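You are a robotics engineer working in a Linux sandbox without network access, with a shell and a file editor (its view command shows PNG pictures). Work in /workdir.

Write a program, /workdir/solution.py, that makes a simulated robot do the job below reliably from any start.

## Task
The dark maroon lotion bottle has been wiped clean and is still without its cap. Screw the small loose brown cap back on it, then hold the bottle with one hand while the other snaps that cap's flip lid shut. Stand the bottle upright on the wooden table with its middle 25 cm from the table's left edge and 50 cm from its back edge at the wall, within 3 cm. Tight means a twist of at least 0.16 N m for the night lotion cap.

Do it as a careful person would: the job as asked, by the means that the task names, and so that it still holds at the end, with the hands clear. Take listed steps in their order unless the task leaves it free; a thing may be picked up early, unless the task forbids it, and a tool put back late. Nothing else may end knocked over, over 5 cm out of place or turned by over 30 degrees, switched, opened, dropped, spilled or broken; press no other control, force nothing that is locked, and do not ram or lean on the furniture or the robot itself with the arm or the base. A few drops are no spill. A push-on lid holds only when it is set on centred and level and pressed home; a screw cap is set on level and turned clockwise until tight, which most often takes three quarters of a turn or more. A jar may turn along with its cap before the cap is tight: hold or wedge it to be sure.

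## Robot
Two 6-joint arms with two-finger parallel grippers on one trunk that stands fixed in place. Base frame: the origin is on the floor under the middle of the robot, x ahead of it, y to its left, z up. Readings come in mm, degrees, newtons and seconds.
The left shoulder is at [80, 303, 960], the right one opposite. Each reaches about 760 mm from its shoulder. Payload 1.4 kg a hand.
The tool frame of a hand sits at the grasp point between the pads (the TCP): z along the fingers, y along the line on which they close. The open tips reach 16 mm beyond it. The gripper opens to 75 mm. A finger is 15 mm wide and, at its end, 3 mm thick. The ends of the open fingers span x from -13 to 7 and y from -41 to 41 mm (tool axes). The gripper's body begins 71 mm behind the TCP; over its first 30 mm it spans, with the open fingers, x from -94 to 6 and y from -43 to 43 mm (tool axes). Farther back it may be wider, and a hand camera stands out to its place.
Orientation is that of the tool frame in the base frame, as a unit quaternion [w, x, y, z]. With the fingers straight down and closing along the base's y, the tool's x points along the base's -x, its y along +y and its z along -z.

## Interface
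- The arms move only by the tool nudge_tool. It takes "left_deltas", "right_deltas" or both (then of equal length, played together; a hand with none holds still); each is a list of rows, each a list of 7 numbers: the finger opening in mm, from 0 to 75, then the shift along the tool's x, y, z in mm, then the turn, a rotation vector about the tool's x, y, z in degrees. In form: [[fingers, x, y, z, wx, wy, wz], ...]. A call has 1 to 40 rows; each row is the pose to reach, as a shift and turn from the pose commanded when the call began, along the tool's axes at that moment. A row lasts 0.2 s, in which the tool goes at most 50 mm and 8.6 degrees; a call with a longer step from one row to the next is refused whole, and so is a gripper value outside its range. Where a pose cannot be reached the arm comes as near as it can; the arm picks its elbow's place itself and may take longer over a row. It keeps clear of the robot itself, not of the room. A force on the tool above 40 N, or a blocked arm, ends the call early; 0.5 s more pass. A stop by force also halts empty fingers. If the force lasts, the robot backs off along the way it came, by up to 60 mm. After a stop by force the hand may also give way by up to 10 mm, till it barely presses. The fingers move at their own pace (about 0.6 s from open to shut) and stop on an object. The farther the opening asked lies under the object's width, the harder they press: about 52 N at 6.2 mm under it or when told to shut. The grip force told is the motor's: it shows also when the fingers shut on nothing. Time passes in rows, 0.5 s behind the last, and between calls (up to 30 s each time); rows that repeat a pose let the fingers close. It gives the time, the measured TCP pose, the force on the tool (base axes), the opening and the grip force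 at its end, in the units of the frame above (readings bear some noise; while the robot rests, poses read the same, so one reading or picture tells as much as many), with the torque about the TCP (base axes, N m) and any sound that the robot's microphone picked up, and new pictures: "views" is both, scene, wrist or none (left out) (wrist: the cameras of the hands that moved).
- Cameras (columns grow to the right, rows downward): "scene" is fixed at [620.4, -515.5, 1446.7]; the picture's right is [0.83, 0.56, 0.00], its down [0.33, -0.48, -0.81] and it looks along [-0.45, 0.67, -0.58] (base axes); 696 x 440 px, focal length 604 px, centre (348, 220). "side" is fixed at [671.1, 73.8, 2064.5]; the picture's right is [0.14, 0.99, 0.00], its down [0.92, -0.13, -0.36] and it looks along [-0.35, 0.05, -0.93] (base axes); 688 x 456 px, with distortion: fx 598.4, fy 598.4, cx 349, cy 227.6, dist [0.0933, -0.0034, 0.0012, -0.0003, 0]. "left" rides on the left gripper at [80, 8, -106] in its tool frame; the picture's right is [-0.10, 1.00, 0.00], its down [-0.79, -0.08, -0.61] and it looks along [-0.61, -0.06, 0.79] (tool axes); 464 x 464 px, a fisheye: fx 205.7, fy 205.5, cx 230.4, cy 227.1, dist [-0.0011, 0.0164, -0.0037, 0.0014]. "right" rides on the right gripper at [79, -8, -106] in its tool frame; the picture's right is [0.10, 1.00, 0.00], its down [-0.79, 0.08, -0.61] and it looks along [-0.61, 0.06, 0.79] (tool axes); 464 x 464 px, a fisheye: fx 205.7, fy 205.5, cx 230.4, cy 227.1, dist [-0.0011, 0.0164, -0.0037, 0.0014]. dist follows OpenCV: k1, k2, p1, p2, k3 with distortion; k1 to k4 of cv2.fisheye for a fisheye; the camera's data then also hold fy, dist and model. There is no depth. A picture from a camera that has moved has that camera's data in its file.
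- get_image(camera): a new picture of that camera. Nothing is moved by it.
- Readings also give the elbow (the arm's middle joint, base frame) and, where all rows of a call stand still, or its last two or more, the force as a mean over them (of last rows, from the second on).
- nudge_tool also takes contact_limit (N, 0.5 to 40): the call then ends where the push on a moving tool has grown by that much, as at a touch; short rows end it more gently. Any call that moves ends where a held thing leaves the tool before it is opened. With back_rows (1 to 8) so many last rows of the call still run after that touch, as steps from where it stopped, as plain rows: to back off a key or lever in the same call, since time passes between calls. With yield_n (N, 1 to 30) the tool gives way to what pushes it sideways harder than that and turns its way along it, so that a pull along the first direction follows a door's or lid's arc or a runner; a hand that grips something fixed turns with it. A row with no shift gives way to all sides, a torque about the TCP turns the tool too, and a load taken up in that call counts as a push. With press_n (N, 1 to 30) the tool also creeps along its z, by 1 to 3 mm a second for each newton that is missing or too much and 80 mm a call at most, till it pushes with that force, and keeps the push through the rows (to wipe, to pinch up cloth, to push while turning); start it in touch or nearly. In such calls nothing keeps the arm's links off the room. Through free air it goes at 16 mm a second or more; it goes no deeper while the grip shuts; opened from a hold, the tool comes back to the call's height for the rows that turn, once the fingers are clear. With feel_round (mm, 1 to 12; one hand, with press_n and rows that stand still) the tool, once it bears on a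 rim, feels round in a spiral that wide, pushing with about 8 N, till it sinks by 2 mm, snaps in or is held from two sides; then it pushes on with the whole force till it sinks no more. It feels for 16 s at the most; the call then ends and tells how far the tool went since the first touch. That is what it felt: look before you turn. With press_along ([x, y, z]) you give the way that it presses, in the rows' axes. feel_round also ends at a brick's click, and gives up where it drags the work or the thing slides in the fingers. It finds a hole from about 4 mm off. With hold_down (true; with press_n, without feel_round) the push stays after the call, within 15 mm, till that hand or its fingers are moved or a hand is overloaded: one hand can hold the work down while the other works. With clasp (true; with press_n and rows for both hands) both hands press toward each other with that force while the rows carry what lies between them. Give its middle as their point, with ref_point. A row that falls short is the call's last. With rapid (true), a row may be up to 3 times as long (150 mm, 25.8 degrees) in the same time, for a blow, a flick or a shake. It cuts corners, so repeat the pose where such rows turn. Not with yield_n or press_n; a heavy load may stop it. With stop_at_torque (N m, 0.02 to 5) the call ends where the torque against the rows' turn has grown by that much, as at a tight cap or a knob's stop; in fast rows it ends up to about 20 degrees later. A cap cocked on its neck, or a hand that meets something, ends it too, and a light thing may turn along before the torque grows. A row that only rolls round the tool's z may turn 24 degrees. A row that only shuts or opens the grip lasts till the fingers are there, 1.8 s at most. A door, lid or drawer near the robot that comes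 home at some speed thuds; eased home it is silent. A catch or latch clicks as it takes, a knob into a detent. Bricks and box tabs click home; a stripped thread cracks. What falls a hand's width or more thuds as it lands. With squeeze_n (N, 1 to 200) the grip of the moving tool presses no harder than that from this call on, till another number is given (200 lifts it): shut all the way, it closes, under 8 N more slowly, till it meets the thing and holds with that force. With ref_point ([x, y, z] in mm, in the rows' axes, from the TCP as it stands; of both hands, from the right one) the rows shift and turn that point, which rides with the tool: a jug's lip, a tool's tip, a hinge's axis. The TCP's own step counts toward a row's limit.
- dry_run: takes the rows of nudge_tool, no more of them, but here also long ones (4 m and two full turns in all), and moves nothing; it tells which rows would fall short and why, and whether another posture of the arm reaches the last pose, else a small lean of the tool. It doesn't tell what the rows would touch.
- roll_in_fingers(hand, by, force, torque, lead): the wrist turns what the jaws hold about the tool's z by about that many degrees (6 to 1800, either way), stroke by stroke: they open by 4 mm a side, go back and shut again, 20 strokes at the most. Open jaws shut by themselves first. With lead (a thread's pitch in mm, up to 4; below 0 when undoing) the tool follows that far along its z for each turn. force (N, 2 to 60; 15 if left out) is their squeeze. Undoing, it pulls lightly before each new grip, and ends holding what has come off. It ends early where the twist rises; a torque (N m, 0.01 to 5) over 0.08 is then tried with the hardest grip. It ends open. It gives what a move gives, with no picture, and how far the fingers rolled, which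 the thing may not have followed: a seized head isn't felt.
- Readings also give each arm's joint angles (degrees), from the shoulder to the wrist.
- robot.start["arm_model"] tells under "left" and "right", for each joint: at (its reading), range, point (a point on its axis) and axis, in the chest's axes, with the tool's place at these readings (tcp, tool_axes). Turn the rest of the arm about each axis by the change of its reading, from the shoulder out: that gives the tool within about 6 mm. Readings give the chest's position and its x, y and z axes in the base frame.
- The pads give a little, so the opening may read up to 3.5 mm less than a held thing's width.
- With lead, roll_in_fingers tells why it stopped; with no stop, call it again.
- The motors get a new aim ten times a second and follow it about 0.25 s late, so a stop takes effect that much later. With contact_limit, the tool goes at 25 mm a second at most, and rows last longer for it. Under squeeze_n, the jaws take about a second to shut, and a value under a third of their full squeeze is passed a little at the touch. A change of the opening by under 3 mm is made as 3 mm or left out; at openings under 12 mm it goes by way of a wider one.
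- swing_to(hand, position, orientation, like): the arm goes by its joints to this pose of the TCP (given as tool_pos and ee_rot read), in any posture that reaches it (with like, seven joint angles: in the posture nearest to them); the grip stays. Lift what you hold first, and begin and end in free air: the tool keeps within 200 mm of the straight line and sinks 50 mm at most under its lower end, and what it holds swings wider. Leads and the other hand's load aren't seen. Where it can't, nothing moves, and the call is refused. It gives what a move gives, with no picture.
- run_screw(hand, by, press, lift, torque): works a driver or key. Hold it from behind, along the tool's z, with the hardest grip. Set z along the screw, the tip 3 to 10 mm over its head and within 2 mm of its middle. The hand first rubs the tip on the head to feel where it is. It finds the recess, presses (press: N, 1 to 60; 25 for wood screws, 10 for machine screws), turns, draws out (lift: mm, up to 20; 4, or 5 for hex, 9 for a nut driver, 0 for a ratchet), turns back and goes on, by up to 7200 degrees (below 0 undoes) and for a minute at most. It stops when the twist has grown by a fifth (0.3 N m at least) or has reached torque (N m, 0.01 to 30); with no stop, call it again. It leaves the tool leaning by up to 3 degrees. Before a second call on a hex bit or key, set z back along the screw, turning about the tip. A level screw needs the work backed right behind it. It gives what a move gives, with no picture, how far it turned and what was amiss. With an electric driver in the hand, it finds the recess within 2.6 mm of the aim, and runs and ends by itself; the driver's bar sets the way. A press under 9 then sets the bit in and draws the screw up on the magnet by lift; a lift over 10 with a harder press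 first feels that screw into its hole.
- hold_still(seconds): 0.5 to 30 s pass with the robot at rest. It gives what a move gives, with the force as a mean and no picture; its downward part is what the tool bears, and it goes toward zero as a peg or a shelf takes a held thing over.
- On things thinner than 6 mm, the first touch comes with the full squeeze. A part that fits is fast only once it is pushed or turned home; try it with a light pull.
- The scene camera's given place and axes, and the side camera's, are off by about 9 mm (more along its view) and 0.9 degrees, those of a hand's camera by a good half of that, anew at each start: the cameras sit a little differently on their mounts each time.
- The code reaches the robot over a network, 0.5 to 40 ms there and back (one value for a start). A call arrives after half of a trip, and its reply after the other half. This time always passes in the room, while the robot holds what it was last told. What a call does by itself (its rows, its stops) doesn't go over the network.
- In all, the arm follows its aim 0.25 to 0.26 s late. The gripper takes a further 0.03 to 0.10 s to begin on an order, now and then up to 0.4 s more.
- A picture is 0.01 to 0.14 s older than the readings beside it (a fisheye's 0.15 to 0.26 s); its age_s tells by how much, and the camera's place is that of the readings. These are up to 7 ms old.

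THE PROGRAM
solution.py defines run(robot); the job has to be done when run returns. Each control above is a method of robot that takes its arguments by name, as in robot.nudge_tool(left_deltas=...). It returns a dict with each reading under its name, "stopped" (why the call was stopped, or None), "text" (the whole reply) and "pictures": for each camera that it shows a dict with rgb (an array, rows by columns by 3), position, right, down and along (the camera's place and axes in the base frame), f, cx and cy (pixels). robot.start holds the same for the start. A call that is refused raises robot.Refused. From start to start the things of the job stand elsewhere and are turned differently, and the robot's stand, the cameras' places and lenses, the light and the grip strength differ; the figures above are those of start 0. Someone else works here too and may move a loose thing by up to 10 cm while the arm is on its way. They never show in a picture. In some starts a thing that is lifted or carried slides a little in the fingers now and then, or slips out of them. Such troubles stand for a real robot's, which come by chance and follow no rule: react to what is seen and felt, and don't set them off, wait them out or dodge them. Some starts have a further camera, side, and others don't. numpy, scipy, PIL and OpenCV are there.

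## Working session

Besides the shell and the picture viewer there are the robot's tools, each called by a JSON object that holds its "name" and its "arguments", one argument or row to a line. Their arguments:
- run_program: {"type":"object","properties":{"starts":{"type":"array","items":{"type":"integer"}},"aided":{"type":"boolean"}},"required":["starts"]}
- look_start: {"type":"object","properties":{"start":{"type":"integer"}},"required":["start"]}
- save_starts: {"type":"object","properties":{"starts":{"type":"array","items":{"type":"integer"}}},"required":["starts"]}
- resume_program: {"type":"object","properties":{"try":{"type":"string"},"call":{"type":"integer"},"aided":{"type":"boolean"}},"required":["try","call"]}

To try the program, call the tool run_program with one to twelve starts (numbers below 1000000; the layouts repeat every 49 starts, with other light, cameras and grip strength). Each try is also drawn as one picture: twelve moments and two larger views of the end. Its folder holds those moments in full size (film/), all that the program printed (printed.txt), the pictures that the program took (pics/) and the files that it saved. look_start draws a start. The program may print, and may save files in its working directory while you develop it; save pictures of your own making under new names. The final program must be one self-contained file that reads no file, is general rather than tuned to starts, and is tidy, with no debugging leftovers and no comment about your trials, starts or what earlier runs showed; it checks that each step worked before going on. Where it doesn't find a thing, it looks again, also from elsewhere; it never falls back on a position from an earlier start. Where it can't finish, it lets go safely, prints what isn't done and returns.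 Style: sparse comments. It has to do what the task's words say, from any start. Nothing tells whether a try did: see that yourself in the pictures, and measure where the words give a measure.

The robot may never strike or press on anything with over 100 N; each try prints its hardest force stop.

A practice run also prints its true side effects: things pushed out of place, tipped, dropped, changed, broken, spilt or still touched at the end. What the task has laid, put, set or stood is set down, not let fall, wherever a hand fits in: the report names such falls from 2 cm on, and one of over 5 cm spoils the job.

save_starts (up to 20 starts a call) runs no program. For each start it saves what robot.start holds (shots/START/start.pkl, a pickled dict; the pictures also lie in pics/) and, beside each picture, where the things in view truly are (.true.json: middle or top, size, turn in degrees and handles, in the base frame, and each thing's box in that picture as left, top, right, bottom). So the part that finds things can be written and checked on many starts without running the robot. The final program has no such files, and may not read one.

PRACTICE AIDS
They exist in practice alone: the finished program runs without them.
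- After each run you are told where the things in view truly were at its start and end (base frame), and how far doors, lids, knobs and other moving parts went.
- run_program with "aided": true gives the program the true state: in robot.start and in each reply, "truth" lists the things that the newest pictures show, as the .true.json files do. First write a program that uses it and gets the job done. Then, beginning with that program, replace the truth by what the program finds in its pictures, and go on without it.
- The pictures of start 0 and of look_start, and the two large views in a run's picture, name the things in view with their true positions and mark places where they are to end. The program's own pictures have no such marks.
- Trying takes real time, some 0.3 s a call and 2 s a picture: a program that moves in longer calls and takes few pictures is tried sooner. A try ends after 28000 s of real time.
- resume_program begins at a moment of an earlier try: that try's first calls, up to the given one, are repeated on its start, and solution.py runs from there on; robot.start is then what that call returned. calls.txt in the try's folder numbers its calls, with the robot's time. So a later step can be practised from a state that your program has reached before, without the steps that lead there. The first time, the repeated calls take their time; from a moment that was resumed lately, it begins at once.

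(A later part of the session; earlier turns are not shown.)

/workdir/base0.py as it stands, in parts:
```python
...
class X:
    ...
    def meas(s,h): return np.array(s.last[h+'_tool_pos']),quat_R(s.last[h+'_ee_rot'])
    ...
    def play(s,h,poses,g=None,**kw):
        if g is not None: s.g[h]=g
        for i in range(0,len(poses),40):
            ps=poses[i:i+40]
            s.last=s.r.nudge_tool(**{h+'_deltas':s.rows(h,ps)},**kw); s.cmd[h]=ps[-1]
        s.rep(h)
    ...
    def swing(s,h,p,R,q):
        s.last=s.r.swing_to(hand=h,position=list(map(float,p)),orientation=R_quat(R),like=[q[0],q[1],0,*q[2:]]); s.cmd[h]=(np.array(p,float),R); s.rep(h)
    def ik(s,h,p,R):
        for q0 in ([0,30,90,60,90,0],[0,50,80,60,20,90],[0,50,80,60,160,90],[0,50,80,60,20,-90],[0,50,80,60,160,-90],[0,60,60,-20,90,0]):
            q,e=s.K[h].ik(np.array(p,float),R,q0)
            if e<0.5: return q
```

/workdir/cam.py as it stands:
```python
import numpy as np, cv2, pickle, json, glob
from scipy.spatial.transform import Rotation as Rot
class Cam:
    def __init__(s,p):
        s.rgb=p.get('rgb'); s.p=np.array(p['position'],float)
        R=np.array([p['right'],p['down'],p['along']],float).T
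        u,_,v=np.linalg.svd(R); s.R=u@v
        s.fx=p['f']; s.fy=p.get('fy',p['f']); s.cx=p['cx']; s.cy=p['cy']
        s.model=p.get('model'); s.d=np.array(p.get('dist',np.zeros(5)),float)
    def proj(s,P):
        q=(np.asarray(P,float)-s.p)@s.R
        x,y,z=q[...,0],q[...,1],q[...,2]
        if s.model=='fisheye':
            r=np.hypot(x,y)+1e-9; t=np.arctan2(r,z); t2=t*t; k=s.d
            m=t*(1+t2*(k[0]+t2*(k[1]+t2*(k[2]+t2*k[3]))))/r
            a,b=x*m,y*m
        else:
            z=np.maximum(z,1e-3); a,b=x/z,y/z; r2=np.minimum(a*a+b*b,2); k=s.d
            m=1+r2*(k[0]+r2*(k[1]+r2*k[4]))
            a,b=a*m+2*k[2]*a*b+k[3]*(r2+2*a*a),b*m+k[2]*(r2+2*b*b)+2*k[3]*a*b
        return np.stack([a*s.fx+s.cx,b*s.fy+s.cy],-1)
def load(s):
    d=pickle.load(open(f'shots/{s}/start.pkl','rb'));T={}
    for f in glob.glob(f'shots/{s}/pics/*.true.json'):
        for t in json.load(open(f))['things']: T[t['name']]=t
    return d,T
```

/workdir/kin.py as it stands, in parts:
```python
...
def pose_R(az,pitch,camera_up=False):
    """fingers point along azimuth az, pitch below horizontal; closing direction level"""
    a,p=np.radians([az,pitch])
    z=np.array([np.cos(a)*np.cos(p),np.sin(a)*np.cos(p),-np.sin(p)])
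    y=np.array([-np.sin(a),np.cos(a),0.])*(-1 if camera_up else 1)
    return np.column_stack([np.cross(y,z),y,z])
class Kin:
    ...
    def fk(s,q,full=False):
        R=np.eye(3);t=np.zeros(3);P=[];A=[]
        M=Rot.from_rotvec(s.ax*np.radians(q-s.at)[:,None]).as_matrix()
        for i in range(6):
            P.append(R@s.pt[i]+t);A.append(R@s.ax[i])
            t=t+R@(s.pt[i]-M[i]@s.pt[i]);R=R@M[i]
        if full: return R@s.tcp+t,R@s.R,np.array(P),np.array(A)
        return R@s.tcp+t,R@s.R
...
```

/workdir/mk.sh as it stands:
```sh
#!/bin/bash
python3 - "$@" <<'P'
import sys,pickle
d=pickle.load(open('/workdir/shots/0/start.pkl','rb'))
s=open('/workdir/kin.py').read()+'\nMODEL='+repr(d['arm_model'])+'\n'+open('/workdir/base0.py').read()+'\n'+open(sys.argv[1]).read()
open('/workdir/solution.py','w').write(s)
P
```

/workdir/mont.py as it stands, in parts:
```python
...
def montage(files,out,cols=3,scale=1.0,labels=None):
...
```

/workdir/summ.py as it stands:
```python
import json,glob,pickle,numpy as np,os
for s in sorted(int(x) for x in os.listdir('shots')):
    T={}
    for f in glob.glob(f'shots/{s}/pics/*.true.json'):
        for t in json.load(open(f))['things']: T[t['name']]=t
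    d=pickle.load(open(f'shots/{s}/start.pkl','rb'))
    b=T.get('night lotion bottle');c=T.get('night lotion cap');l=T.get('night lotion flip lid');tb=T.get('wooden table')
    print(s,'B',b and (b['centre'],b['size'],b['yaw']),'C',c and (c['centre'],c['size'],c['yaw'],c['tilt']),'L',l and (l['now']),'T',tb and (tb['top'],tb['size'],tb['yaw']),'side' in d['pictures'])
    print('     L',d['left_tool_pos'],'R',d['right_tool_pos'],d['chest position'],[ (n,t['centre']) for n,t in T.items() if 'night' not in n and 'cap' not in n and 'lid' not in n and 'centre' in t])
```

```bash
cd /workdir; cat reg.py; cat herr.py; cat e3.py; ls runs; cat shots/0/pics/*scene.true.json | head -150
```

```text
from cam import *
import copy
def chroma(rgb,sig=1.0):
    f=cv2.GaussianBlur(rgb.astype(np.float32),(0,0),sig)+4
    L=np.log(f); return L[...,0]-L[...,1],L[...,1]-L[...,2],L[...,0]
def wood_mask(rgb):
    a,b,l=chroma(rgb)
    m=(a>0.25)&(a<0.85)&(b>0.75)&(l>3.4)
    if m.sum()<200: return m
    a0,b0=np.median(a[m]),np.median(b[m])
    return (np.abs(a-a0)<0.16)&(b>0.55*b0)&(l>3.2)
class View(Cam):
    def __init__(s,p):
        super().__init__(p); s.p0=s.p.copy(); s.R0=s.R.copy()
        f=s.rgb.astype(np.float32); s.L=np.log(f[...,0]+f[...,1]+10)
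        m=wood_mask(s.rgb).astype(np.uint8)
        m=cv2.morphologyEx(m,cv2.MORPH_CLOSE,np.ones((3,3),np.uint8))
        s.mask=cv2.erode(m,np.ones((5,5),np.uint8),borderValue=0).astype(np.float32)
    def ortho(s,P,res,s1=2.5,s2=12,maxgsd=6):
        uv=s.proj(P).astype(np.float32)
        L=cv2.remap(s.L,uv[...,0],uv[...,1],cv2.INTER_LINEAR); m=cv2.remap(s.mask,uv[...,0],uv[...,1],cv2.INTER_LINEAR)>0.99
        d=P-s.p; r=np.linalg.norm(d,axis=-1); gsd=r/s.fx*r/np.abs(d[...,2])
        m=(m&(gsd<maxgsd)&(d@s.R[:,2]>0)).astype(np.float32)
        g=lambda x,k:cv2.GaussianBlur(x,(0,0),k/res)
        F=g(L*m,s1)/(g(m,s1)+1e-4)-g(L*m,s2)/(g(m,s2)+1e-4)
        return np.clip(F,-.12,.12)*m,m,gsd
def grid(x0,x1,y0,y1,res,z=750):
    X,Y=np.meshgrid(np.arange(x0,x1,res),np.arange(y0,y1,res)); return np.stack([X,Y,np.full_like(X,z)],-1).astype(float)
def xcorr(A,ma,B,mb,rad):
    """masked correlation of A shifted onto B, for shifts within rad"""
    sh=[cv2.getOptimalDFTSize(n+rad) for n in A.shape]
    from scipy import fft
    f=lambda x:fft.rfft2(x,sh)
    def c(a,b):
        r=fft.irfft2(np.conj(a)*b,sh); return np.roll(r,(rad,rad),(0,1))[:2*rad+1,:2*rad+1]
    fa,fb,fma,fmb=f(A),f(B),f(ma),f(mb)
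    n=np.maximum(c(fma,fmb),0)
    return c(fa,fb)/np.sqrt(np.maximum(c(f(A*A),fmb)*c(fma,f(B*B)),1e-4)),n
def move(V,d):
    V.p=V.p+d[:3]; V.R=Rot.from_rotvec(d[3:]).as_matrix()@V.R
def plane_jac(V,P):
    """how the table point seen by a pixel moves with the camera pose"""
    d=P-V.p; n=len(P); J=np.zeros((n,3,6)); J[:,:,:3]=np.eye(3)
    for k in range(3): J[:,:,3+k]=np.cross(np.eye(3)[k],d)
    return J[:,:2]-d[:,:2,None]/d[:,2,None,None]*J[:,2:3]
def refine(V,P,res,M,mm,it=8,rad=1e9,s1=2.5,prior=(30,.1)):
    gy,gx=np.gradient(M,res); mm=cv2.erode(mm,np.ones((3,3),np.uint8))
    for _ in range(it):
        F,m,gsd=V.ortho(P,res,s1); k=(m*mm>0)&(np.linalg.norm(P[...,:2]-V.p[:2],axis=-1)<rad)
        k[::2]=False
        if k.sum()<300: return 0,None
        fy,fx=np.gradient(F,res)
        a=F[k].std()/M[k].std(); r=F[k]-a*M[k]
        G=np.stack([a*gx[k]+fx[k],a*gy[k]+fy[k]],-1)/2
        J=np.einsum('ni,nij->nj',G,plane_jac(V,P[k]))
        sd=max(r.std(),.004); w=1/(1+(r/(2*sd))**2)/sd**2/(8*np.maximum(gsd[k]/res,1)**2)
        H=(J*w[:,None]).T@J; W=np.diag(np.repeat(1/np.square(prior),3))
        e=np.r_[V.p-V.p0,Rot.from_matrix(V.R@V.R0.T).as_rotvec()]
        d=np.linalg.solve(H+W,1.5*(J*w[:,None]).T@r-W@e); move(V,d)
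    return np.corrcoef(F[k],M[k])[0,1],H
def locate(V,P,res,M,mm,rad=230,yaws=(-6,-4,-2,0,2,4,6),sr=70):
    best=None; R=V.R.copy()
    near=(np.linalg.norm(P[...,:2]-V.p[:2],axis=-1)<rad).astype(np.float32)
    for y in yaws:
        V.R=Rot.from_rotvec([0,0,np.radians(y)]).as_matrix()@R
        F,m,_=V.ortho(P,res); c,n=xcorr(F*near,m*near,M,mm,int(sr/res)); c=c*np.sqrt(n)
        i,j=np.unravel_index(c.argmax(),c.shape)
        if best is None or c[i,j]>best[0]: best=(c[i,j],V.R,np.array([j,i])*res-int(sr/res)*res)
    V.R=best[1]; V.p=V.p+np.r_[best[2],0]
    return best[0]
def to_table(V,t):
    A=Rot.from_rotvec([0,0,-np.radians(t['yaw'])]).as_matrix(); o=np.array([*t['top'][:2],0])
    V.p=A@(V.p-o); V.R=A@V.R; V.p0=V.p.copy(); V.R0=V.R.copy(); return A,o
from reg import *
from kin import *
np.set_printoptions(precision=1,suppress=True,linewidth=200)
res=2.;P=grid(-660,400,-400,540,res);Z=np.load('map.npz');M,mm=Z['M'],Z['mm']
def truepose(pic,t):
    V=View(pic);A,o=to_table(V,t)
    z=locate(V,P,res,M,mm,rad=250)
    for rad in (200,300,600): c,H=refine(V,P,res,M,mm,it=5,rad=rad)
    return A.T@V.p+o,A.T@V.R,c,z
if __name__=='__main__':
  for s in range(24):
    d,T=load(s)
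    for h in ('left','right'):
        C=Cam(d['pictures'][h]);p,R,c,z=truepose(d['pictures'][h],T['wooden table'])
        dR=R@C.R.T;tcp=np.array(d[h+'_tool_pos'])
        print(s,h,'c %.2f z %.0f'%(c,z),'cam',p-C.p,'rot',rotvec(dR),'tcp',p+dR@(tcp-C.p)-tcp,'q',np.array(d[h+'_joint angles'])[[0,1,3,4]])
import pickle
def run(robot):
    x=X(robot); log=[]; h='left'; k=x.K[h]
    x.rep=lambda h:None
    x.swing('right',[300,-350,950],pose_R(0,90),x.ik('right',[300,-350,950],pose_R(0,90)))
    q0=x.ik(h,[380,30,900],pose_R(30,90)); x.swing(h,[380,30,900],pose_R(30,90),q0)
    def do(tag,qs):
        x.play(h,[k.fk(q) for q in qs]); q,_=k.ik(*x.meas(h),x.q(h),n=5)
        log.append((tag,qs[-1]-q0,q-q0,np.array(x.last[h+'_ft_force']),np.array(x.last[h+'_ft_torque'])))
    s=np.array([.5,1,-.8,.6,.5,.7])
    do('pre',[q0-3*s]*2)
    for a in list(np.arange(-1,2.1,.25))+list(np.arange(1.75,-2.1,-.25)): do('step',[q0+a*s])
    rng=np.random.default_rng(0)
    for i in range(8):
        t=q0+rng.normal(size=6)*1.5
        do('deg',[t+a*s for a in (2.4,-2,1.7,-1.4,1.1,-.8,.5,0)])
    for i in range(8):
        t=q0+rng.normal(size=6)*1.5
        do('deg2',[t+a*s for a in (1.8,1.8,-1.5,-1.5,1.25,1.25,-1.,-1.,.8,.8,-.6,-.6,0)])
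    for i in range(8):
        t=q0+rng.normal(size=6)*1.5
        do('slow',[t+a*s for a in (-2,-2,-2,-1.5,-1,-.6,-.2,.1,.4,.6,.8,.9)])
        log[-1]=(log[-1][0],t-q0,*log[-1][2:])
    pickle.dump(log,open('log.pkl','wb'))
004_start21
005_start44
006_start44
007_start44
007_start56
007_start7
007_start93
008_start13
008_start44
{"time_s": 0.0, "things": [{"name": "night lotion bottle", "centre": [422.0, 16.0, 815.0], "size": [56.0, 35.0, 130.0], "yaw": 22.0, "tilt": 0, "foot_top_z": [750.0, 880.0], "box": [418, 321, 466, 400]}, {"name": "night lotion flip lid", "centre": [228.0, 158.0, 783.0], "handles": [[229.0, 158.0, 798.0]], "moves": "turns", "axis": [-0.71, 0.71, 0.0], "pivot": [224.0, 153.0, 769.0], "now": 100.0, "shut_open": [0.0, 150.0], "box": [369, 260, 379, 279]}, {"name": "wooden table", "top": [585.0, 118.0, 750.0], "size": [1240.0, 725.0], "yaw": -45.0}, {"name": "elbow rub flip lid", "centre": [517.0, 476.0, 893.0], "handles": [[506.0, 467.0, 892.0]], "moves": "turns", "axis": [-0.66, 0.75, 0.0], "pivot": [529.0, 486.0, 890.0], "now": -0.0, "shut_open": [0.0, 150.0], "box": [604, 179, 625, 191]}, {"name": "elbow rub cap", "centre": [518.0, 477.0, 880.0], "size": [31.0, 30.0, 18.0], "yaw": -49.0, "tilt": 0, "foot_top_z": [871.0, 890.0], "box": [603, 186, 623, 200]}, {"name": "night lotion cap", "centre": [214.0, 143.0, 759.0], "size": [31.0, 30.0, 18.0], "yaw": -45.0, "tilt": 0, "foot_top_z": [750.0, 768.0], "box": [353, 272, 370, 292]}, {"name": "hand lotion flip lid", "centre": [585.0, 430.0, 880.0], "handles": [[574.0, 420.0, 879.0]], "moves": "turns", "axis": [-0.71, 0.71, 0.0], "pivot": [595.0, 441.0, 877.0], "now": -0.0, "shut_open": [0.0, 150.0], "box": [636, 208, 659, 226]}, {"name": "elbow rub bottle", "centre": [518.0, 477.0, 815.0], "size": [56.0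, 35.0, 130.0], "yaw": -49.0, "tilt": 0, "foot_top_z": [750.0, 880.0], "box": [583, 191, 622, 257]}, {"name": "hand lotion cap", "centre": [585.0, 431.0, 868.0], "size": [54.0, 28.0, 16.0], "yaw": -45.0, "tilt": 0, "foot_top_z": [860.0, 877.0], "box": [632, 211, 659, 235]}, {"name": "hand lotion bottle", "centre": [585.0, 431.0, 809.0], "size": [55.0, 31.0, 119.0], "yaw": -45.0, "tilt": 0, "foot_top_z": [750.0, 869.0], "box": [614, 219, 657, 285]}, {"name": "foot talc flip lid", "centre": [644.0, 384.0, 862.0], "handles": [[630.0, 371.0, 860.0]], "moves": "turns", "axis": [-0.67, 0.74, 0.0], "pivot": [658.0, 396.0, 858.0], "now": -0.0, "shut_open": [0.0, 150.0], "box": [662, 239, 694, 266]}, {"name": "foot talc cap", "centre": [644.0, 384.0, 849.0], "size": [57.0, 36.0, 16.0], "yaw": -48.0, "tilt": 0, "foot_top_z": [841.0, 858.0], "box": [659, 247, 692, 274]}, {"name": "foot talc bottle", "centre": [644.0, 384.0, 800.0], "size": [60.0, 36.0, 100.0], "yaw": -48.0, "tilt": 0, "foot_top_z": [750.0, 850.0], "box": [641, 254, 688, 316]}]}
```

```bash
cd /workdir; cat mont.py; python3 -c "
from mont import *
montage(['start0/pics/000_scene.png','start0/pics/000_side.png','start0/pics/000_left.png','start0/pics/000_right.png'],'v/a.png',2,1.0,None)
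"; python3 summ.py | head -60; python3 -c "
import pickle
d=pickle.load(open('shots/0/start.pkl','rb'));print(d['arm_model'])"
```

```text
import sys,cv2,numpy as np
def montage(files,out,cols=3,scale=1.0,labels=None):
    ims=[cv2.imread(f) if isinstance(f,str) else f for f in files]
    ims=[cv2.resize(i,None,fx=scale,fy=scale,interpolation=cv2.INTER_AREA if scale<1 else cv2.INTER_CUBIC) for i in ims]
    h=max(i.shape[0] for i in ims);w=max(i.shape[1] for i in ims)
    rows=(len(ims)+cols-1)//cols
    M=np.zeros((rows*h,cols*w,3),np.uint8)
    for k,i in enumerate(ims):
        i=i.copy()
        if labels: cv2.putText(i,str(labels[k]),(4,16),0,0.55,(0,255,255),1)
        M[k//cols*h:k//cols*h+i.shape[0],k%cols*w:k%cols*w+i.shape[1]]=i
    cv2.imwrite(out,M)
0 B ([422.0, 16.0, 815.0], [56.0, 35.0, 130.0], 22.0) C ([214.0, 143.0, 759.0], [31.0, 30.0, 18.0], -45.0, 0) L 100.0 T ([585.0, 118.0, 750.0], [1240.0, 725.0], -45.0) True
     L [289.3, 337.1, 1033.0] R [397.6, -302.6, 884.6] [-0.3, -0.1, 959.9] [('elbow rub bottle', [518.0, 477.0, 815.0]), ('hand lotion bottle', [585.0, 431.0, 809.0]), ('foot talc bottle', [644.0, 384.0, 800.0])]
1 B ([325.0, -48.0, 815.0], [56.0, 35.0, 130.0], -164.0) C ([300.0, 70.0, 759.0], [31.0, 30.0, 18.0], -90.0, 0) L 100.0 T ([498.0, -280.0, 750.0], [1240.0, 725.0], -90.0) True
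     L [280.6, 180.5, 1018.4] R [316.3, -106.8, 992.0] [-0.1, -0.1, 960.1] [('crumpled wet wipe', [544.0, -326.0, 762.0])]
2 B ([383.0, -47.0, 815.0], [56.0, 35.0, 130.0], -172.0) C ([350.0, 42.0, 759.0], [31.0, 30.0, 18.0], -90.0, 0) L 100.0 T ([548.0, -280.0, 750.0], [1240.0, 725.0], -90.0) True
     L [308.7, 124.3, 991.9] R [271.6, -448.9, 990.2] [-0.0, -0.1, 960.0] [('crumpled wet wipe', [594.0, -326.0, 762.0]), ('fresh wet wipe', [640.0, -441.0, 760.0]), ('pack of wet wipes', [640.0, -442.0, 759.0])]
3 B ([434.0, -64.0, 815.0], [56.0, 35.0, 130.0], -174.0) C ([370.0, 125.0, 759.0], [31.0, 30.0, 18.0], -135.0, 0) L 100.0 T ([401.0, -302.0, 750.0], [1240.0, 725.0], -135.0) True
     L [331.1, 213.6, 991.5] R [278.8, -438.9, 989.9] [-0.0, 0.1, 959.9] [('fresh wet wipe', [353.0, -481.0, 760.0]), ('pack of wet wipes', [352.0, -482.0, 759.0]), ('plastic basket', [410.0, -471.0, 788.0]), ('crumpled wet wipe', [402.0, -368.0, 762.0]), ('folded wet wipe', [487.0, -444.0, 755.0]), ('spray bottle trigger', [129.0, -759.0, 975.0]), ('dish cloth', [71.0, -626.0, 751.0]), ('aloe gel bottle', [304.0, -799.0, 815.0])]
4 B ([494.0, 63.0, 815.0], [56.0, 35.0, 130.0], 1.0) C ([300.0, 155.0, 759.0], [31.0, 30.0, 18.0], -90.0, 0) L 100.0 T ([497.0, -280.0, 750.0], [1240.0, 725.0], -90.0) True
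     L [331.7, 293.6, 991.0] R [267.7, -44.8, 991.7] [0.0, 0.1, 959.9] []
5 B ([445.0, -116.0, 815.0], [56.0, 35.0, 130.0], 123.0) C ([393.0, 50.0, 759.0], [31.0, 30.0, 18.0], -90.0, 0) L 100.0 T ([497.0, -230.0, 750.0], [1240.0, 725.0], -90.0) True
     L [290.6, 163.3, 991.6] R [270.1, -456.4, 989.8] [-0.0, -0.0, 960.0] [('dish cloth', [493.0, -692.0, 751.0]), ('fresh wet wipe', [589.0, -391.0, 760.0]), ('pack of wet wipes', [590.0, -392.0, 759.0]), ('crumpled wet wipe', [544.0, -276.0, 762.0]), ('plastic basket', [623.0, -344.0, 788.0])]
6 B ([401.0, -21.0, 815.0], [56.0, 35.0, 130.0], 141.0) C ([350.0, 94.0, 759.0], [31.0, 30.0, 18.0], -90.0, 0) L 100.0 T ([548.0, -330.0, 750.0], [1240.0, 725.0], -90.0) True
     L [272.7, 193.7, 1024.1] R [261.2, -79.3, 991.7] [0.0, 0.1, 959.8] []
7 B ([670.0, -96.0, 815.0], [56.0, 35.0, 130.0], 73.0) C ([468.0, 0.0, 759.0], [31.0, 30.0, 18.0], -90.0, 0) L 100.0 T ([547.0, -280.0, 750.0], [1240.0, 725.0], -90.0) True
     L [262.4, 80.6, 989.7] R [308.4, -121.9, 991.0] [-0.0, 0.0, 960.0] [('crumpled wet wipe', [594.0, -326.0, 762.0])]
8 B ([262.0, -98.0, 815.0], [56.0, 35.0, 130.0], 55.0) C ([268.0, 50.0, 759.0], [31.0, 30.0, 18.0], -90.0, 0) L 100.0 T ([497.0, -230.0, 750.0], [1240.0, 725.0], -90.0) True
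     L [294.1, 158.1, 993.0] R [310.4, -119.9, 990.9] [0.0, 0.0, 960.0] [('crumpled wet wipe', [544.0, -276.0, 762.0]), ('plastic basket', [623.0, -344.0, 788.0])]
9 B ([377.0, -98.0, 815.0], [56.0, 35.0, 130.0], -148.0) C ([339.0, 0.0, 759.0], [31.0, 30.0, 18.0], -90.0, 0) L 100.0 T ([597.0, -280.0, 750.0], [1240.0, 725.0], -90.0) True
     L [262.6, 76.7, 991.4] R [303.1, -137.6, 991.4] [-0.2, 0.1, 960.0] []
10 B ([504.0, 47.0, 815.0], [56.0, 35.0, 130.0], -56.0) C ([400.0, 143.0, 759.0], [31.0, 30.0, 18.0], -90.0, 0) L 100.0 T ([598.0, -330.0, 750.0], [1240.0, 725.0], -90.0) True
     L [288.7, 169.8, 991.1] R [267.5, -57.7, 992.1] [-0.1, -0.1, 960.1] []
11 B ([566.0, -104.0, 815.0], [56.0, 35.0, 130.0], 64.0) C ([453.0, 50.0, 759.0], [31.0, 30.0, 18.0], -90.0, 0) L 100.0 T ([547.0, -230.0, 750.0], [1240.0, 725.0], -90.0) True
     L [293.2, 157.0, 991.7] R [269.5, -456.1, 988.9] [0.2, -0.1, 960.2] [('dish cloth', [543.0, -692.0, 751.0]), ('crumpled wet wipe', [594.0, -276.0, 762.0]), ('fresh wet wipe', [639.0, -391.0, 760.0]), ('pack of wet wipes', [640.0, -392.0, 759.0])]
12 B ([397.0, -144.0, 815.0], [56.0, 35.0, 130.0], -168.0) C ([300.0, -30.0, 759.0], [31.0, 30.0, 18.0], -90.0, 0) L 100.0 T ([497.0, -230.0, 750.0], [1240.0, 725.0], -90.0) True
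     L [261.5, 78.6, 1025.9] R [245.4, -482.7, 990.0] [0.2, -0.1, 959.9] [('dish cloth', [493.0, -692.0, 751.0]), ('fresh wet wipe', [589.0, -391.0, 760.0]), ('pack of wet wipes', [590.0, -392.0, 759.0]), ('crumpled wet wipe', [544.0, -276.0, 762.0])]
13 B ([632.0, 13.0, 815.0], [56.0, 35.0, 130.0], 140.0) C ([550.0, -153.0, 759.0], [31.0, 30.0, 18.0], 0.0, 0) L 100.0 T ([830.0, 198.0, 750.0], [1240.0, 725.0], 0.0) True
     L [276.2, 441.5, 990.2] R [291.3, -160.2, 990.6] [-0.0, -0.1, 959.9] [('elbow rub bottle', [529.0, 298.0, 815.0]), ('hand lotion bottle', [609.0, 313.0, 809.0])]
14 B ([430.0, -201.0, 815.0], [56.0, 35.0, 130.0], -160.0) C ([322.0, 0.0, 759.0], [31.0, 30.0, 18.0], -90.0, 0) L 100.0 T ([597.0, -280.0, 750.0], [1240.0, 725.0], -90.0) True
     L [311.3, 125.9, 991.7] R [331.5, -213.9, 991.4] [0.1, 0.1, 959.8] [('crumpled wet wipe', [644.0, -326.0, 762.0])]
15 B ([446.0, -194.0, 815.0], [56.0, 35.0, 130.0], 125.0) C ([362.0, 50.0, 759.0], [31.0, 30.0, 18.0], -90.0, 0) L 100.0 T ([597.0, -230.0, 750.0], [1240.0, 725.0], -90.0) True
     L [256.0, 92.1, 1018.2] R [261.7, -466.9, 989.6] [0.1, -0.0, 960.0] []
16 B ([417.0, 26.0, 815.0], [56.0, 35.0, 130.0], 77.0) C ([400.0, 151.0, 759.0], [31.0, 30.0, 18.0], -90.0, 0) L 100.0 T ([597.0, -280.0, 750.0], [1240.0, 725.0], -90.0) True
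     L [314.1, 236.9, 1031.7] R [293.6, -408.3, 989.1] [0.1, -0.1, 960.3] [('crumpled wet wipe', [644.0, -326.0, 762.0])]
17 B ([610.0, -165.0, 815.0], [56.0, 35.0, 130.0], 12.0) C ([481.0, -50.0, 759.0], [31.0, 30.0, 18.0], -90.0, 0) L 100.0 T ([547.0, -330.0, 750.0], [1240.0, 725.0], -90.0) True
     L [261.8, 80.6, 1022.2] R [291.2, -161.2, 1026.5] [-0.1, 0.1, 960.0] []
18 B ([463.0, -209.0, 815.0], [56.0, 35.0, 130.0], 175.0) C ([362.0, -50.0, 759.0], [31.0, 30.0, 18.0], -90.0, 0) L 100.0 T ([497.0, -330.0, 750.0], [1240.0, 725.0], -90.0) True
     L [270.3, 40.7, 992.2] R [226.5, -498.6, 1017.0] [0.1, 0.0, 960.0] [('crumpled wet wipe', [544.0, -376.0, 762.0]), ('fresh wet wipe', [589.0, -491.0, 760.0]), ('pack of wet wipes', [590.0, -492.0, 759.0])]
19 B ([598.0, -147.0, 815.0], [56.0, 35.0, 130.0], -129.0) C ([541.0, -50.0, 759.0], [31.0, 30.0, 18.0], -90.0, 0) L 100.0 T ([597.0, -330.0, 750.0], [1240.0, 725.0], -90.0) True
     L [266.7, 61.9, 991.9] R [294.1, -157.9, 991.8] [0.1, 0.0, 960.0] []
20 B ([486.0, -81.0, 815.0], [56.0, 35.0, 130.0], -134.0) C ([350.0, 123.0, 759.0], [31.0, 30.0, 18.0], -90.0, 0) L 100.0 T ([547.0, -330.0, 750.0], [1240.0, 725.0], -90.0) True
     L [300.5, 145.6, 991.7] R [281.9, -435.9, 988.6] [-0.1, 0.0, 959.9] [('crumpled wet wipe', [594.0, -376.0, 762.0]), ('fresh wet wipe', [639.0, -491.0, 760.0]), ('pack of wet wipes', [640.0, -492.0, 759.0]), ('plastic basket', [673.0, -444.0, 788.0])]
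21 B ([637.0, -143.0, 815.0], [56.0, 35.0, 130.0], -57.0) C ([550.0, -124.0, 759.0], [31.0, 30.0, 18.0], 0.0, 0) L 100.0 T ([830.0, 198.0, 750.0], [1240.0, 725.0], 0.0) True
     L [270.1, 47.7, 991.9] R [335.1, -207.3, 991.0] [-0.0, -0.0, 960.0] [('elbow rub bottle', [529.0, 327.0, 815.0])]
22 B ([453.0, -217.0, 815.0], [56.0, 35.0, 130.0], 40.0) C ([411.0, 0.0, 759.0], [31.0, 30.0, 18.0], -90.0, 0) L 100.0 T ([547.0, -280.0, 750.0], [1240.0, 725.0], -90.0) True
     L [314.1, 110.2, 992.1] R [243.4, -483.8, 993.0] [-0.1, -0.1, 960.0] [('crumpled wet wipe', [594.0, -326.0, 762.0])]
23 B ([436.0, -181.0, 815.0], [56.0, 35.0, 130.0], 166.0) C ([281.0, -50.0, 759.0], [31.0, 30.0, 18.0], -90.0, 0) L 100.0 T ([547.0, -330.0, 750.0], [1240.0, 725.0], -90.0) True
     L [262.3, 72.8, 991.7] R [345.5, -252.6, 991.2] [-0.1, -0.1, 959.9] [('crumpled wet wipe', [594.0, -376.0, 762.0]), ('plastic basket', [673.0, -444.0, 788.0]), ('fresh wet wipe', [639.0, -491.0, 760.0]), ('pack of wet wipes', [640.0, -492.0, 759.0])]
24 B ([391.0, -21.0, 815.0], [56.0, 35.0, 130.0], -114.0) C ([350.0, 131.0, 759.0], [31.0, 30.0, 18.0], -90.0, 0) L 100.0 T ([547.0, -280.0, 750.0], [1240.0, 725.0], -90.0) True
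     L [327.3, 222.5, 991.1] R [290.2, -416.8, 988.4] [0.0, -0.0, 959.9] [('crumpled wet wipe', [594.0, -326.0, 762.0]), ('fresh wet wipe', [639.0, -441.0, 760.0]), ('pack of wet wipes', [640.0, -442.0, 759.0]), ('plastic basket', [673.0, -394.0, 788.0])]
25 B ([382.0, -66.0, 815.0], [56.0, 35.0, 130.0], -157.0) C ([265.0, 50.0, 759.0], [31.0, 30.0, 18.0], -90.0, 0) L 100.0 T ([497.0, -230.0, 750.0], [1240.0, 725.0], -90.0) True
     L [244.3, 120.6, 1032.5] R [276.7, -443.3, 988.9] [0.1, 0.0, 960.2] [('crumpled wet wipe', [544.0, -276.0, 762.0]), ('fresh wet wipe', [589.0, -391.0, 760.0]), ('pack of wet wipes', [590.0, -392.0, 759.0]), ('dish cloth', [493.0, -692.0, 751.0]), ('plastic basket', [623.0, -344.0, 788.0])]
26 B ([386.0, -221.0, 815.0], [56.0, 35.0, 130.0], 108.0) C ([400.0, -41.0, 759.0], [31.0, 30.0, 18.0], -90.0, 0) L 100.0 T ([597.0, -280.0, 750.0], [1240.0, 725.0], -90.0) True
     L [258.6, 87.3, 991.6] R [308.8, -244.6, 991.0] [0.0, 0.2, 959.8] [('crumpled wet wipe', [644.0, -326.0, 762.0])]
27 B ([633.0, -138.0, 815.0], [56.0, 35.0, 130.0], -24.0) C ([420.0, -75.0, 759.0], [31.0, 30.0, 18.0], -45.0, 0) L 100.0 T ([868.0, -23.0, 750.0], [1240.0, 725.0], -45.0) True
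     L [314.9, 116.0, 992.3] R [284.1, -176.1, 991.5] [-0.1, -0.0, 960.2] []
28 B ([387.0, -216.0, 815.0], [56.0, 35.0, 130.0], 90.0) C ([350.0, -71.0, 759.0], [31.0, 30.0, 18.0], -90.0, 0) L 100.0 T ([547.0, -280.0, 750.0], [1240.0, 725.0], -90.0) True
     L [266.2, 65.8, 991.8] R [317.6, -230.4, 991.3] [0.0, -0.0, 960.1] [('crumpled wet wipe', [594.0, -326.0, 762.0])]
29 B ([576.0, -108.0, 815.0], [56.0, 35.0, 130.0], 50.0) C ([364.0, 0.0, 759.0], [31.0, 30.0, 18.0], -90.0, 0) L 100.0 T ([497.0, -280.0, 750.0], [1240.0, 725.0], -90.0) True
     L [303.7, 134.8, 990.7] R [307.4, -128.6, 991.7] [0.1, 0.1, 960.1] [('crumpled wet wipe', [544.0, -326.0, 762.0])]
{'left': {'at': [-7.87, 1.85, 0.0, 90.61, 87.54, 89.67, -8.37], 'range': [[-148.0, 173.0], [-88.0, 118.0], [0.0, 0.0], [2.0, 175.0], [-88.0, 88.0], [2.0, 178.0], [-118.0, 118.0]], 'point': [[60.0, 300.0, -40.9], [79.8, 302.7, 0.0], [79.8, 302.7, 0.0], [88.3, 303.9, 263.9], [333.3, 337.7, 313.3], [372.4, 343.2, 239.3], [333.3, 337.6, 204.0]], 'axis': [[0.0, 0.0, -1.0], [-0.1369, 0.9906, 0.0], [0.0, 0.0, 0.0], [-0.1369, 0.9906, 0.0], [-0.1369, 0.9906, 0.0], [0.9906, 0.1369, 0.0], [-0.0008, 0.0057, 1.0]], 'slides': [False, False, False, False, False, False, False], 'tcp': [289.4, 337.2, 73.0], 'tool_axes': [[-1.0, 0.0087, -0.0009], [0.0087, 0.9999, -0.0057], [0.0008, -0.0057, -1.0]]}, 'right': {'at': [-0.22, 26.77, 0.0, 93.29, 59.78, 90.37, -0.23], 'range': [[-148.0, 173.0], [-88.0, 118.0], [0.0, 0.0], [2.0, 175.0], [-88.0, 88.0], [2.0, 178.0], [-118.0, 118.0]], 'point': [[60.0, -300.0, -40.9], [80.0, -300.1, 0.0], [80.0, -300.1, 0.0], [198.9, -300.5, 235.7], [441.0, -301.5, 164.9], [480.7, -301.6, 91.0], [441.3, -301.7, 55.6]], 'axis': [[0.0, 0.0, 1.0], [0.0039, 1.0, 0.0], [0.0, 0.0, 0.0], [0.0039, 1.0, 0.0], [0.0039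, 1.0, 0.0], [-1.0, 0.0039, -0.0027], [0.0027, -0.0065, -1.0]], 'slides': [False, False, False, False, False, False, False], 'tcp': [397.7, -302.6, -75.5], 'tool_axes': [[-1.0, -0.0001, -0.0027], [-0.0001, 1.0, -0.0065], [0.0027, -0.0065, -1.0]]}}Exception ignored on flushing sys.stdout:
BrokenPipeError: [Errno 32] Broken pipe
```

View /workdir/v/a.png

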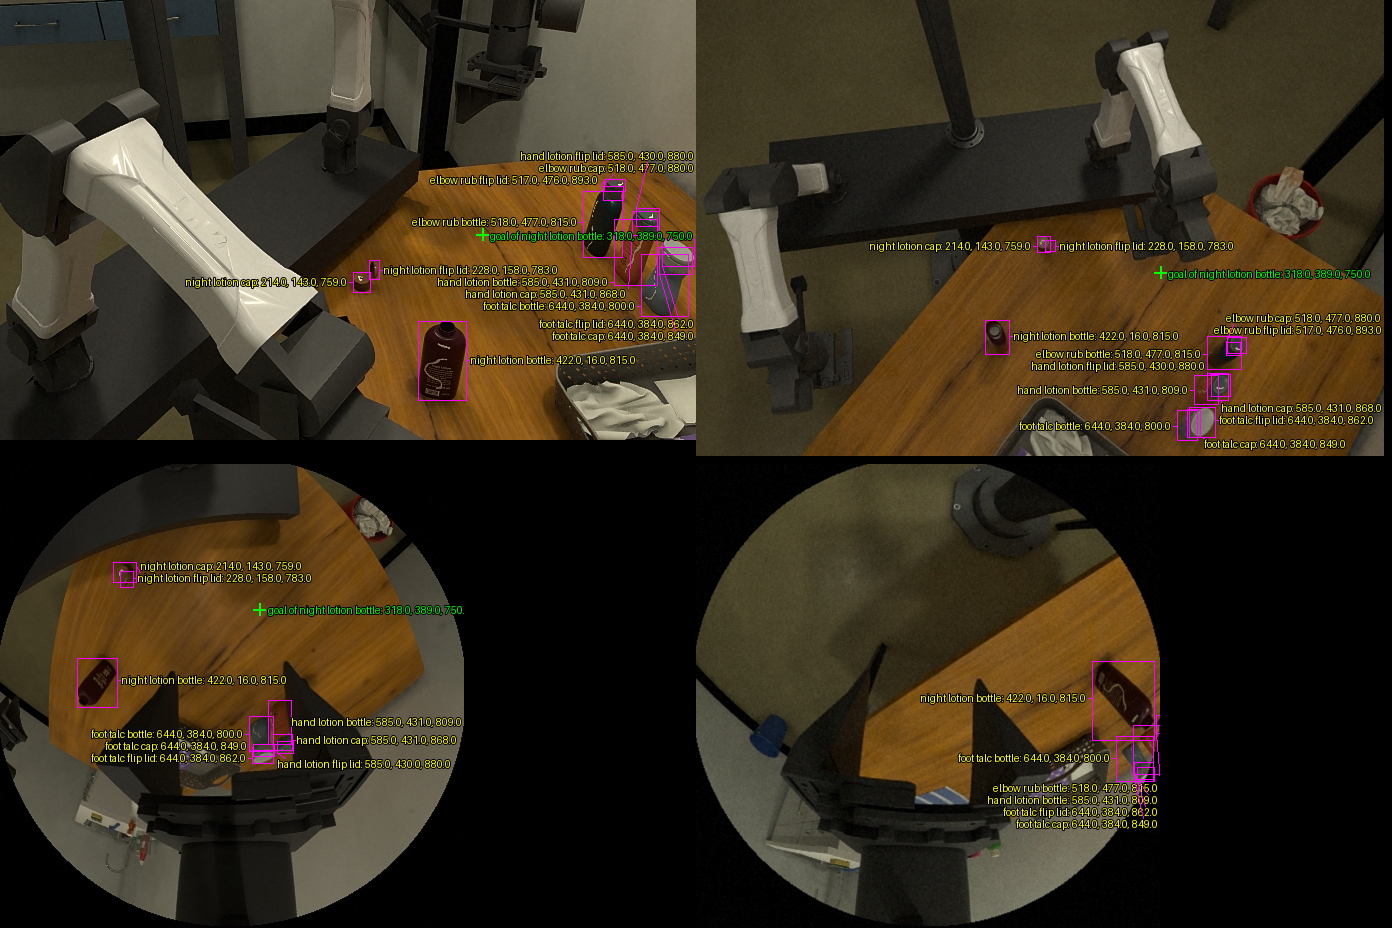

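```bash
cd /workdir; cat > e3.py <<'E'
import pickle,os
def run(robot):
    print(os.getcwd(), os.path.exists('/workdir/map.npz'), os.cpu_count())
    x=X(robot); log=[]; h='left'; k=x.K[h]
    x.rep=lambda h:None
    x.swing('right',[300,-350,950],pose_R(0,90),x.ik('right',[300,-350,950],pose_R(0,90)))
    q0=x.ik(h,[380,30,900],pose_R(30,90)); x.swing(h,[380,30,900],pose_R(30,90),q0)
    cur=[q0]
    def do(tag,qs,t=None):
        Q=[];a=cur[0]
        for b in qs:
            n=int(np.abs(b-a).max()/3.01)+1
            Q+=[a+(b-a)*(i+1)/n for i in range(n)]; a=b
        cur[0]=a
        x.play(h,[k.fk(q) for q in Q]); q,_=k.ik(*x.meas(h),x.q(h),n=5)
        log.append((tag,(qs[-1] if t is None else t)-q0,q-q0,np.array(x.last[h+'_ft_force']),np.array(x.last[h+'_ft_torque']),x.last['t']))
        pickle.dump(log,open('log.pkl','wb'))
    s=np.array([.5,1,-.8,.6,.5,.7])
    do('pre',[q0-3*s]*2)
    for a in list(np.arange(-1,2.1,.25))+list(np.arange(1.75,-2.1,-.25)): do('step',[q0+a*s])
    rng=np.random.default_rng(0)
    f=np.array([.25,.85,.5,.3,.25,.35])
    for i in range(8):
        t=q0+rng.normal(size=6)*1.5
        do('deg',[t+a*s for a in (2.4,-2,1.7,-1.4,1.1,-.8,.5,0)])
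    for i in range(8):
        t=q0+rng.normal(size=6)*1.5
        do('deg2',[t+a*f for a in (2.2,2.2,-1.9,-1.9,1.6,1.6,-1.35,-1.35,1.15,1.15,-1,-1,0)])
    for i in range(8):
        t=q0+rng.normal(size=6)*1.5
        do('slow',[t+a*f for a in (-3,-3,-3,-2,-1,-.3,.3,.7,1,1,1,0)])
    for i in range(8):
        t=q0+rng.normal(size=6)*1.5
        q,_=k.ik(*x.meas(h),x.q(h),n=5); sg=np.sign(t-q)
        do('ff',[q+(t-q)*a+sg*f for a in (0,.25,.5,.75,.9,1,1,1)]+[t])
E
./mk.sh e3.py
```

```text
(no output)
```

{"name": "run_program", "arguments": {
  "starts": [44,13],
  "aided": true
}}

```text
start 44: the program ran to its end; ended at 119 s after 64 calls; force stops 0; side effects: none; picture: runs/009_start44/film.png
truly, at the start (base frame, mm): night lotion bottle middle [740.0, -110.0, 815.0], turned 79.0 degrees; night lotion flip lid middle [553.0, 50.0, 783.0], turned to 100.0 degrees (shut 0.0, open 150.0); wooden table top [547.0, -230.0, 750.0], turned -90.0 degrees; night lotion cap middle [532.0, 50.0, 759.0], turned -90.0 degrees; crumpled wet wipe middle [594.0, -276.0, 762.0], its own corners [[528.0, -237.0, 778.0], [560.0, -313.0, 753.0], [630.0, -330.0, 770.0], [619.0, -233.0, 753.0]], 54% lying open
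truly, at the end (base frame, mm): night lotion bottle middle [740.0, -110.0, 815.0], turned 79.0 degrees; night lotion flip lid middle [553.0, 50.0, 783.0], turned to 100.0 degrees (shut 0.0, open 150.0); wooden table top [547.0, -230.0, 750.0], turned -90.0 degrees; night lotion cap middle [532.0, 50.0, 759.0], turned -90.0 degrees; crumpled wet wipe middle [594.0, -276.0, 762.0], its own corners [[528.0, -237.0, 778.0], [560.0, -313.0, 753.0], [630.0, -330.0, 770.0], [619.0, -233.0, 753.0]], 54% lying open; fresh wet wipe middle [639.0, -391.0, 760.0], its own corners [[564.0, -373.0, 760.0], [564.0, -410.0, 760.0], [714.0, -410.0, 760.0], [714.0, -372.0, 760.0]], 65% lying open; pack of wet wipes middle [640.0, -392.0, 759.0]; plastic basket middle [673.0, -344.0, 788.0], turned -90.0 degrees
truly, parts that move: night lotion flip lid turns from 0 (shut) to 150 (open) degrees: 100 at the start, 100 to 100 on the way, 100 at the end
/workdir/runs/009_start44 True 2

start 13: the program ran to its end; ended at 119 s after 64 calls; force stops 0; side effects: none; picture: runs/009_start13/film.png
truly, at the start (base frame, mm): night lotion bottle middle [632.0, 13.0, 815.0], turned 140.0 degrees; night lotion flip lid middle [550.0, -132.0, 783.0], turned to 100.0 degrees (shut 0.0, open 150.0); wooden table top [830.0, 198.0, 750.0], turned 0.0 degrees; elbow rub flip lid middle [529.0, 298.0, 893.0], turned to -0.0 degrees (shut 0.0, open 150.0); elbow rub cap middle [529.0, 298.0, 880.0], turned -4.0 degrees; elbow rub bottle middle [529.0, 298.0, 815.0], turned -4.0 degrees; night lotion cap middle [550.0, -153.0, 759.0], turned 0.0 degrees; hand lotion flip lid middle [609.0, 313.0, 880.0], turned to -0.0 degrees (shut 0.0, open 150.0); hand lotion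 cap middle [609.0, 313.0, 868.0], turned 0.0 degrees; hand lotion bottle middle [609.0, 313.0, 809.0], turned 0.0 degrees; foot talc flip lid middle [684.0, 321.0, 862.0], turned to -0.0 degrees (shut 0.0, open 150.0); foot talc cap middle [684.0, 321.0, 849.0], turned -3.0 degrees
truly, at the end (base frame, mm): night lotion bottle middle [632.0, 13.0, 815.0], turned 140.0 degrees; night lotion flip lid middle [550.0, -132.0, 783.0], turned to 100.0 degrees (shut 0.0, open 150.0); wooden table top [830.0, 198.0, 750.0], turned 0.0 degrees; night lotion cap middle [550.0, -153.0, 759.0], turned 0.0 degrees; elbow rub flip lid middle [529.0, 298.0, 893.0], turned to -0.0 degrees (shut 0.0, open 150.0); elbow rub cap middle [529.0, 298.0, 880.0], turned -4.0 degrees; elbow rub bottle middle [529.0, 298.0, 815.0], turned -4.0 degrees; hand lotion flip lid middle [609.0, 313.0, 880.0], turned to -0.0 degrees (shut 0.0, open 150.0); hand lotion cap middle [609.0, 313.0, 868.0], turned 0.0 degrees; hand lotion bottle middle [609.0, 313.0, 809.0], turned 0.0 degrees; foot talc flip lid middle [684.0, 321.0, 862.0], turned to -0.0 degrees (shut 0.0, open 150.0); foot talc cap middle [684.0, 321.0, 849.0], turned -3.0 degrees; foot talc bottle middle [684.0, 321.0, 800.0], turned -3.0 degrees
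truly, parts that move: night lotion flip lid turns from 0 (shut) to 150 (open) degrees: 100 at the start, 100 to 100 on the way, 100 at the end; elbow rub flip lid turns from 0 (shut) to 150 (open) degrees: -0 at the start, -0 to -0 on the way, -0 at the end; hand lotion flip lid turns from 0 (shut) to 150 (open) degrees: -0 at the start, -0 to -0 on the way, -0 at the end; foot talc flip lid turns from 0 (shut) to 150 (open) degrees: -0 at the start, -0 to -0 on the way, -0 at the end
/workdir/runs/009_start13 True 2
```

```bash
cd /workdir; python3 -c "
import pickle,numpy as np
np.set_printoptions(precision=2,suppress=True,linewidth=200)
for s in (44,13):
  L=pickle.load(open(f'runs/009_start{s}/log.pkl','rb'))
  if s==44:
    for t,c,q,F,T,tt in L[:31]: print(t,c[1],q,q-c,F)
  for tag in ('deg','deg2','slow','ff'):
    E=np.array([q-c for t,c,q,F,T,tt in L if t==tag]);F=np.array([F for t,c,q,F,T,tt in L if t==tag]);print(s,tag,E.mean(0),E.std(0),F.mean(0),F.std(0))
"
```

```text
pre -3.0 [-1.41 -1.95  1.91 -1.57 -1.29 -1.95] [ 0.09  1.05 -0.49  0.23  0.21  0.15] [ 3.7 -3.  -0.4]
step -1.0 [-0.83 -1.71  0.85 -0.49 -0.72 -1.02] [-0.33 -0.71  0.05  0.11 -0.22 -0.32] [-6.2  4.6 -0.4]
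step -0.75 [-0.69 -1.43  0.77 -0.53 -0.73 -1.03] [-0.32 -0.68  0.17 -0.08 -0.36 -0.51] [-2.1  2.4  0.4]
step -0.5 [-0.47 -1.09  0.59 -0.18 -0.44 -0.92] [-0.22 -0.59  0.19  0.12 -0.19 -0.57] [-3.5  3.   0. ]
step -0.25 [-0.35 -0.84  0.48 -0.09 -0.54 -0.55] [-0.22 -0.59  0.28  0.06 -0.41 -0.37] [-4.5  2.5 -0.8]
step 0.0 [-0.32 -0.81  0.43 -0.14 -0.45 -0.52] [-0.32 -0.81  0.43 -0.14 -0.45 -0.52] [-2.   2.3 -0.2]
step 0.25 [-0.1  -0.19 -0.15  0.32 -0.16 -0.55] [-0.22 -0.44  0.05  0.17 -0.29 -0.73] [-4.4  3.4 -1. ]
step 0.5 [-0.1  -0.36  0.12  0.06 -0.15 -0.08] [-0.35 -0.86  0.52 -0.24 -0.4  -0.43] [-2.5  3.5  0.3]
step 0.75 [ 0.28  0.05 -0.02  0.15  0.15  0.07] [-0.1  -0.7   0.58 -0.3  -0.23 -0.45] [-4.4  3.9 -0.9]
step 1.0 [ 0.27  0.28 -0.21  0.27  0.13  0.07] [-0.23 -0.72  0.59 -0.33 -0.37 -0.63] [-3.9  2.8  0. ]
step 1.25 [ 0.37  0.58 -0.49  0.51  0.35  0.51] [-0.25 -0.67  0.51 -0.24 -0.27 -0.37] [-1.6  1.7  0. ]
step 1.5 [ 0.39  0.75 -0.71  0.73  0.34  0.52] [-0.36 -0.75  0.49 -0.17 -0.41 -0.53] [-3.4  3.1 -0.6]
step 1.75 [ 0.39  0.75 -0.71  0.73  0.34  0.52] [-0.49 -1.    0.69 -0.32 -0.54 -0.71] [-3.2  2.7 -0.3]
step 2.0 [ 0.65  1.2  -0.88  0.79  0.46  1.03] [-0.35 -0.8   0.72 -0.41 -0.54 -0.37] [-0.3  1.1  1.1]
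step 1.75 [ 0.7   1.24 -0.92  0.88  0.53  1.08] [-0.18 -0.51  0.48 -0.17 -0.34 -0.14] [-3.7  3.9 -1.7]
step 1.5 [ 0.56  1.26 -1.08  0.83  0.39  0.94] [-0.19 -0.24  0.12 -0.07 -0.36 -0.11] [-0.7  0.8  0.1]
step 1.25 [ 0.46  1.29 -1.15  0.87  0.39  0.95] [-0.17  0.04 -0.15  0.12 -0.23  0.07] [-0.5  0.7  1.7]
step 1.0 [ 0.43  1.28 -1.16  0.89  0.39  0.71] [-0.07  0.28 -0.36  0.29 -0.11  0.01] [ 0.4 -0.5  0.3]
step 0.75 [ 0.35  1.27 -0.63  0.54  0.38  0.73] [-0.03  0.52 -0.03  0.09  0.01  0.2 ] [ 3.3 -2.7  0.4]
step 0.5 [ 0.3   1.21 -0.52  0.48  0.38  0.69] [ 0.05  0.71 -0.12  0.18  0.13  0.34] [-0.5 -1.3 -0.1]
step 0.25 [ 0.31  0.9  -0.14  0.    0.34  0.44] [ 0.18  0.65  0.06 -0.15  0.21  0.26] [ 3.9 -2.9  1.2]
step 0.0 [ 0.31  0.89 -0.13  0.09  0.41  0.44] [ 0.31  0.89 -0.13  0.09  0.41  0.44] [-1.7  0.8 -1.6]
step -0.25 [ 0.16  0.84 -0.12  0.11  0.25  0.29] [ 0.28  1.09 -0.32  0.26  0.38  0.46] [-2.6  1.3 -2.8]
step -0.5 [-0.09  0.24  0.49 -0.16  0.04 -0.07] [0.16 0.74 0.09 0.14 0.29 0.28] [-4.9  3.6 -1.9]
step -0.75 [-0.09  0.17  0.04  0.12  0.14 -0.08] [ 0.28  0.92 -0.56  0.57  0.51  0.45] [-1.3  0.3 -1.7]
step -1.0 [-0.25  0.04  0.12 -0.17 -0.16 -0.35] [ 0.25  1.04 -0.68  0.43  0.34  0.35] [ 8.2 -6.7  1. ]
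step -1.25 [-0.32 -0.12  0.26 -0.16 -0.16 -0.41] [ 0.31  1.13 -0.74  0.59  0.46  0.47] [ 1.8 -1.5 -1.4]
step -1.5 [-0.54 -0.23  0.41 -0.36 -0.15 -0.63] [ 0.21  1.27 -0.79  0.54  0.6   0.42] [ 3.  -3.2 -0.5]
step -1.75 [-0.59 -0.77  0.86 -0.78 -0.6  -0.68] [ 0.28  0.98 -0.54  0.27  0.27  0.54] [ 5.5 -3.1  0.8]
step -2.0 [-0.71 -1.05  1.15 -0.87 -0.68 -0.79] [ 0.29  0.95 -0.45  0.33  0.32  0.61] [ 6.3 -3.9  0.7]
deg -0.198157294936955 [ 0.22 -0.24  1.31  0.25 -0.69  0.71] [ 0.04 -0.04  0.34  0.1   0.11  0.16] [-2.6  1.4 -1.2]
44 deg [-0.02  0.08 -0.01  0.18  0.06  0.03] [0.08 0.14 0.39 0.15 0.07 0.11] [-0.92  0.41 -0.46] [3.6  2.45 0.94]
44 deg2 [-0.   -0.18  0.27 -0.16 -0.03 -0.06] [0.14 0.37 0.44 0.34 0.05 0.19] [ 1.58 -1.28  0.61] [2.82 1.91 0.49]
44 slow [-0.07  0.18 -0.11  0.28 -0.11  0.06] [0.05 0.18 0.24 0.18 0.1  0.12] [-3.62  2.5  -1.8 ] [2.87 1.72 0.99]
44 ff [ 0.02 -0.11  0.24 -0.13  0.04 -0.01] [0.11 0.29 0.46 0.29 0.15 0.13] [ 1.07 -0.56  0.22] [3.14 2.57 1.28]
13 deg [0.01 0.14 0.01 0.16 0.04 0.04] [0.03 0.12 0.37 0.36 0.07 0.12] [-0.72  0.7  -0.51] [2.47 2.07 1.19]
13 deg2 [-0.02  0.05  0.13 -0.07  0.   -0.16] [0.09 0.2  0.4  0.19 0.02 0.11] [ 0.72 -0.51 -0.04] [2.61 1.86 0.67]
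13 slow [-0.    0.08  0.29  0.08  0.05  0.05] [0.08 0.09 0.14 0.12 0.08 0.15] [-0.78  0.79 -1.05] [3.17 2.28 0.84]
13 ff [ 0.04  0.02  0.1  -0.04  0.02  0.01] [0.13 0.25 0.32 0.21 0.13 0.08] [-0.28  0.56 -0.19] [3.89 3.07 1.3 ]
```

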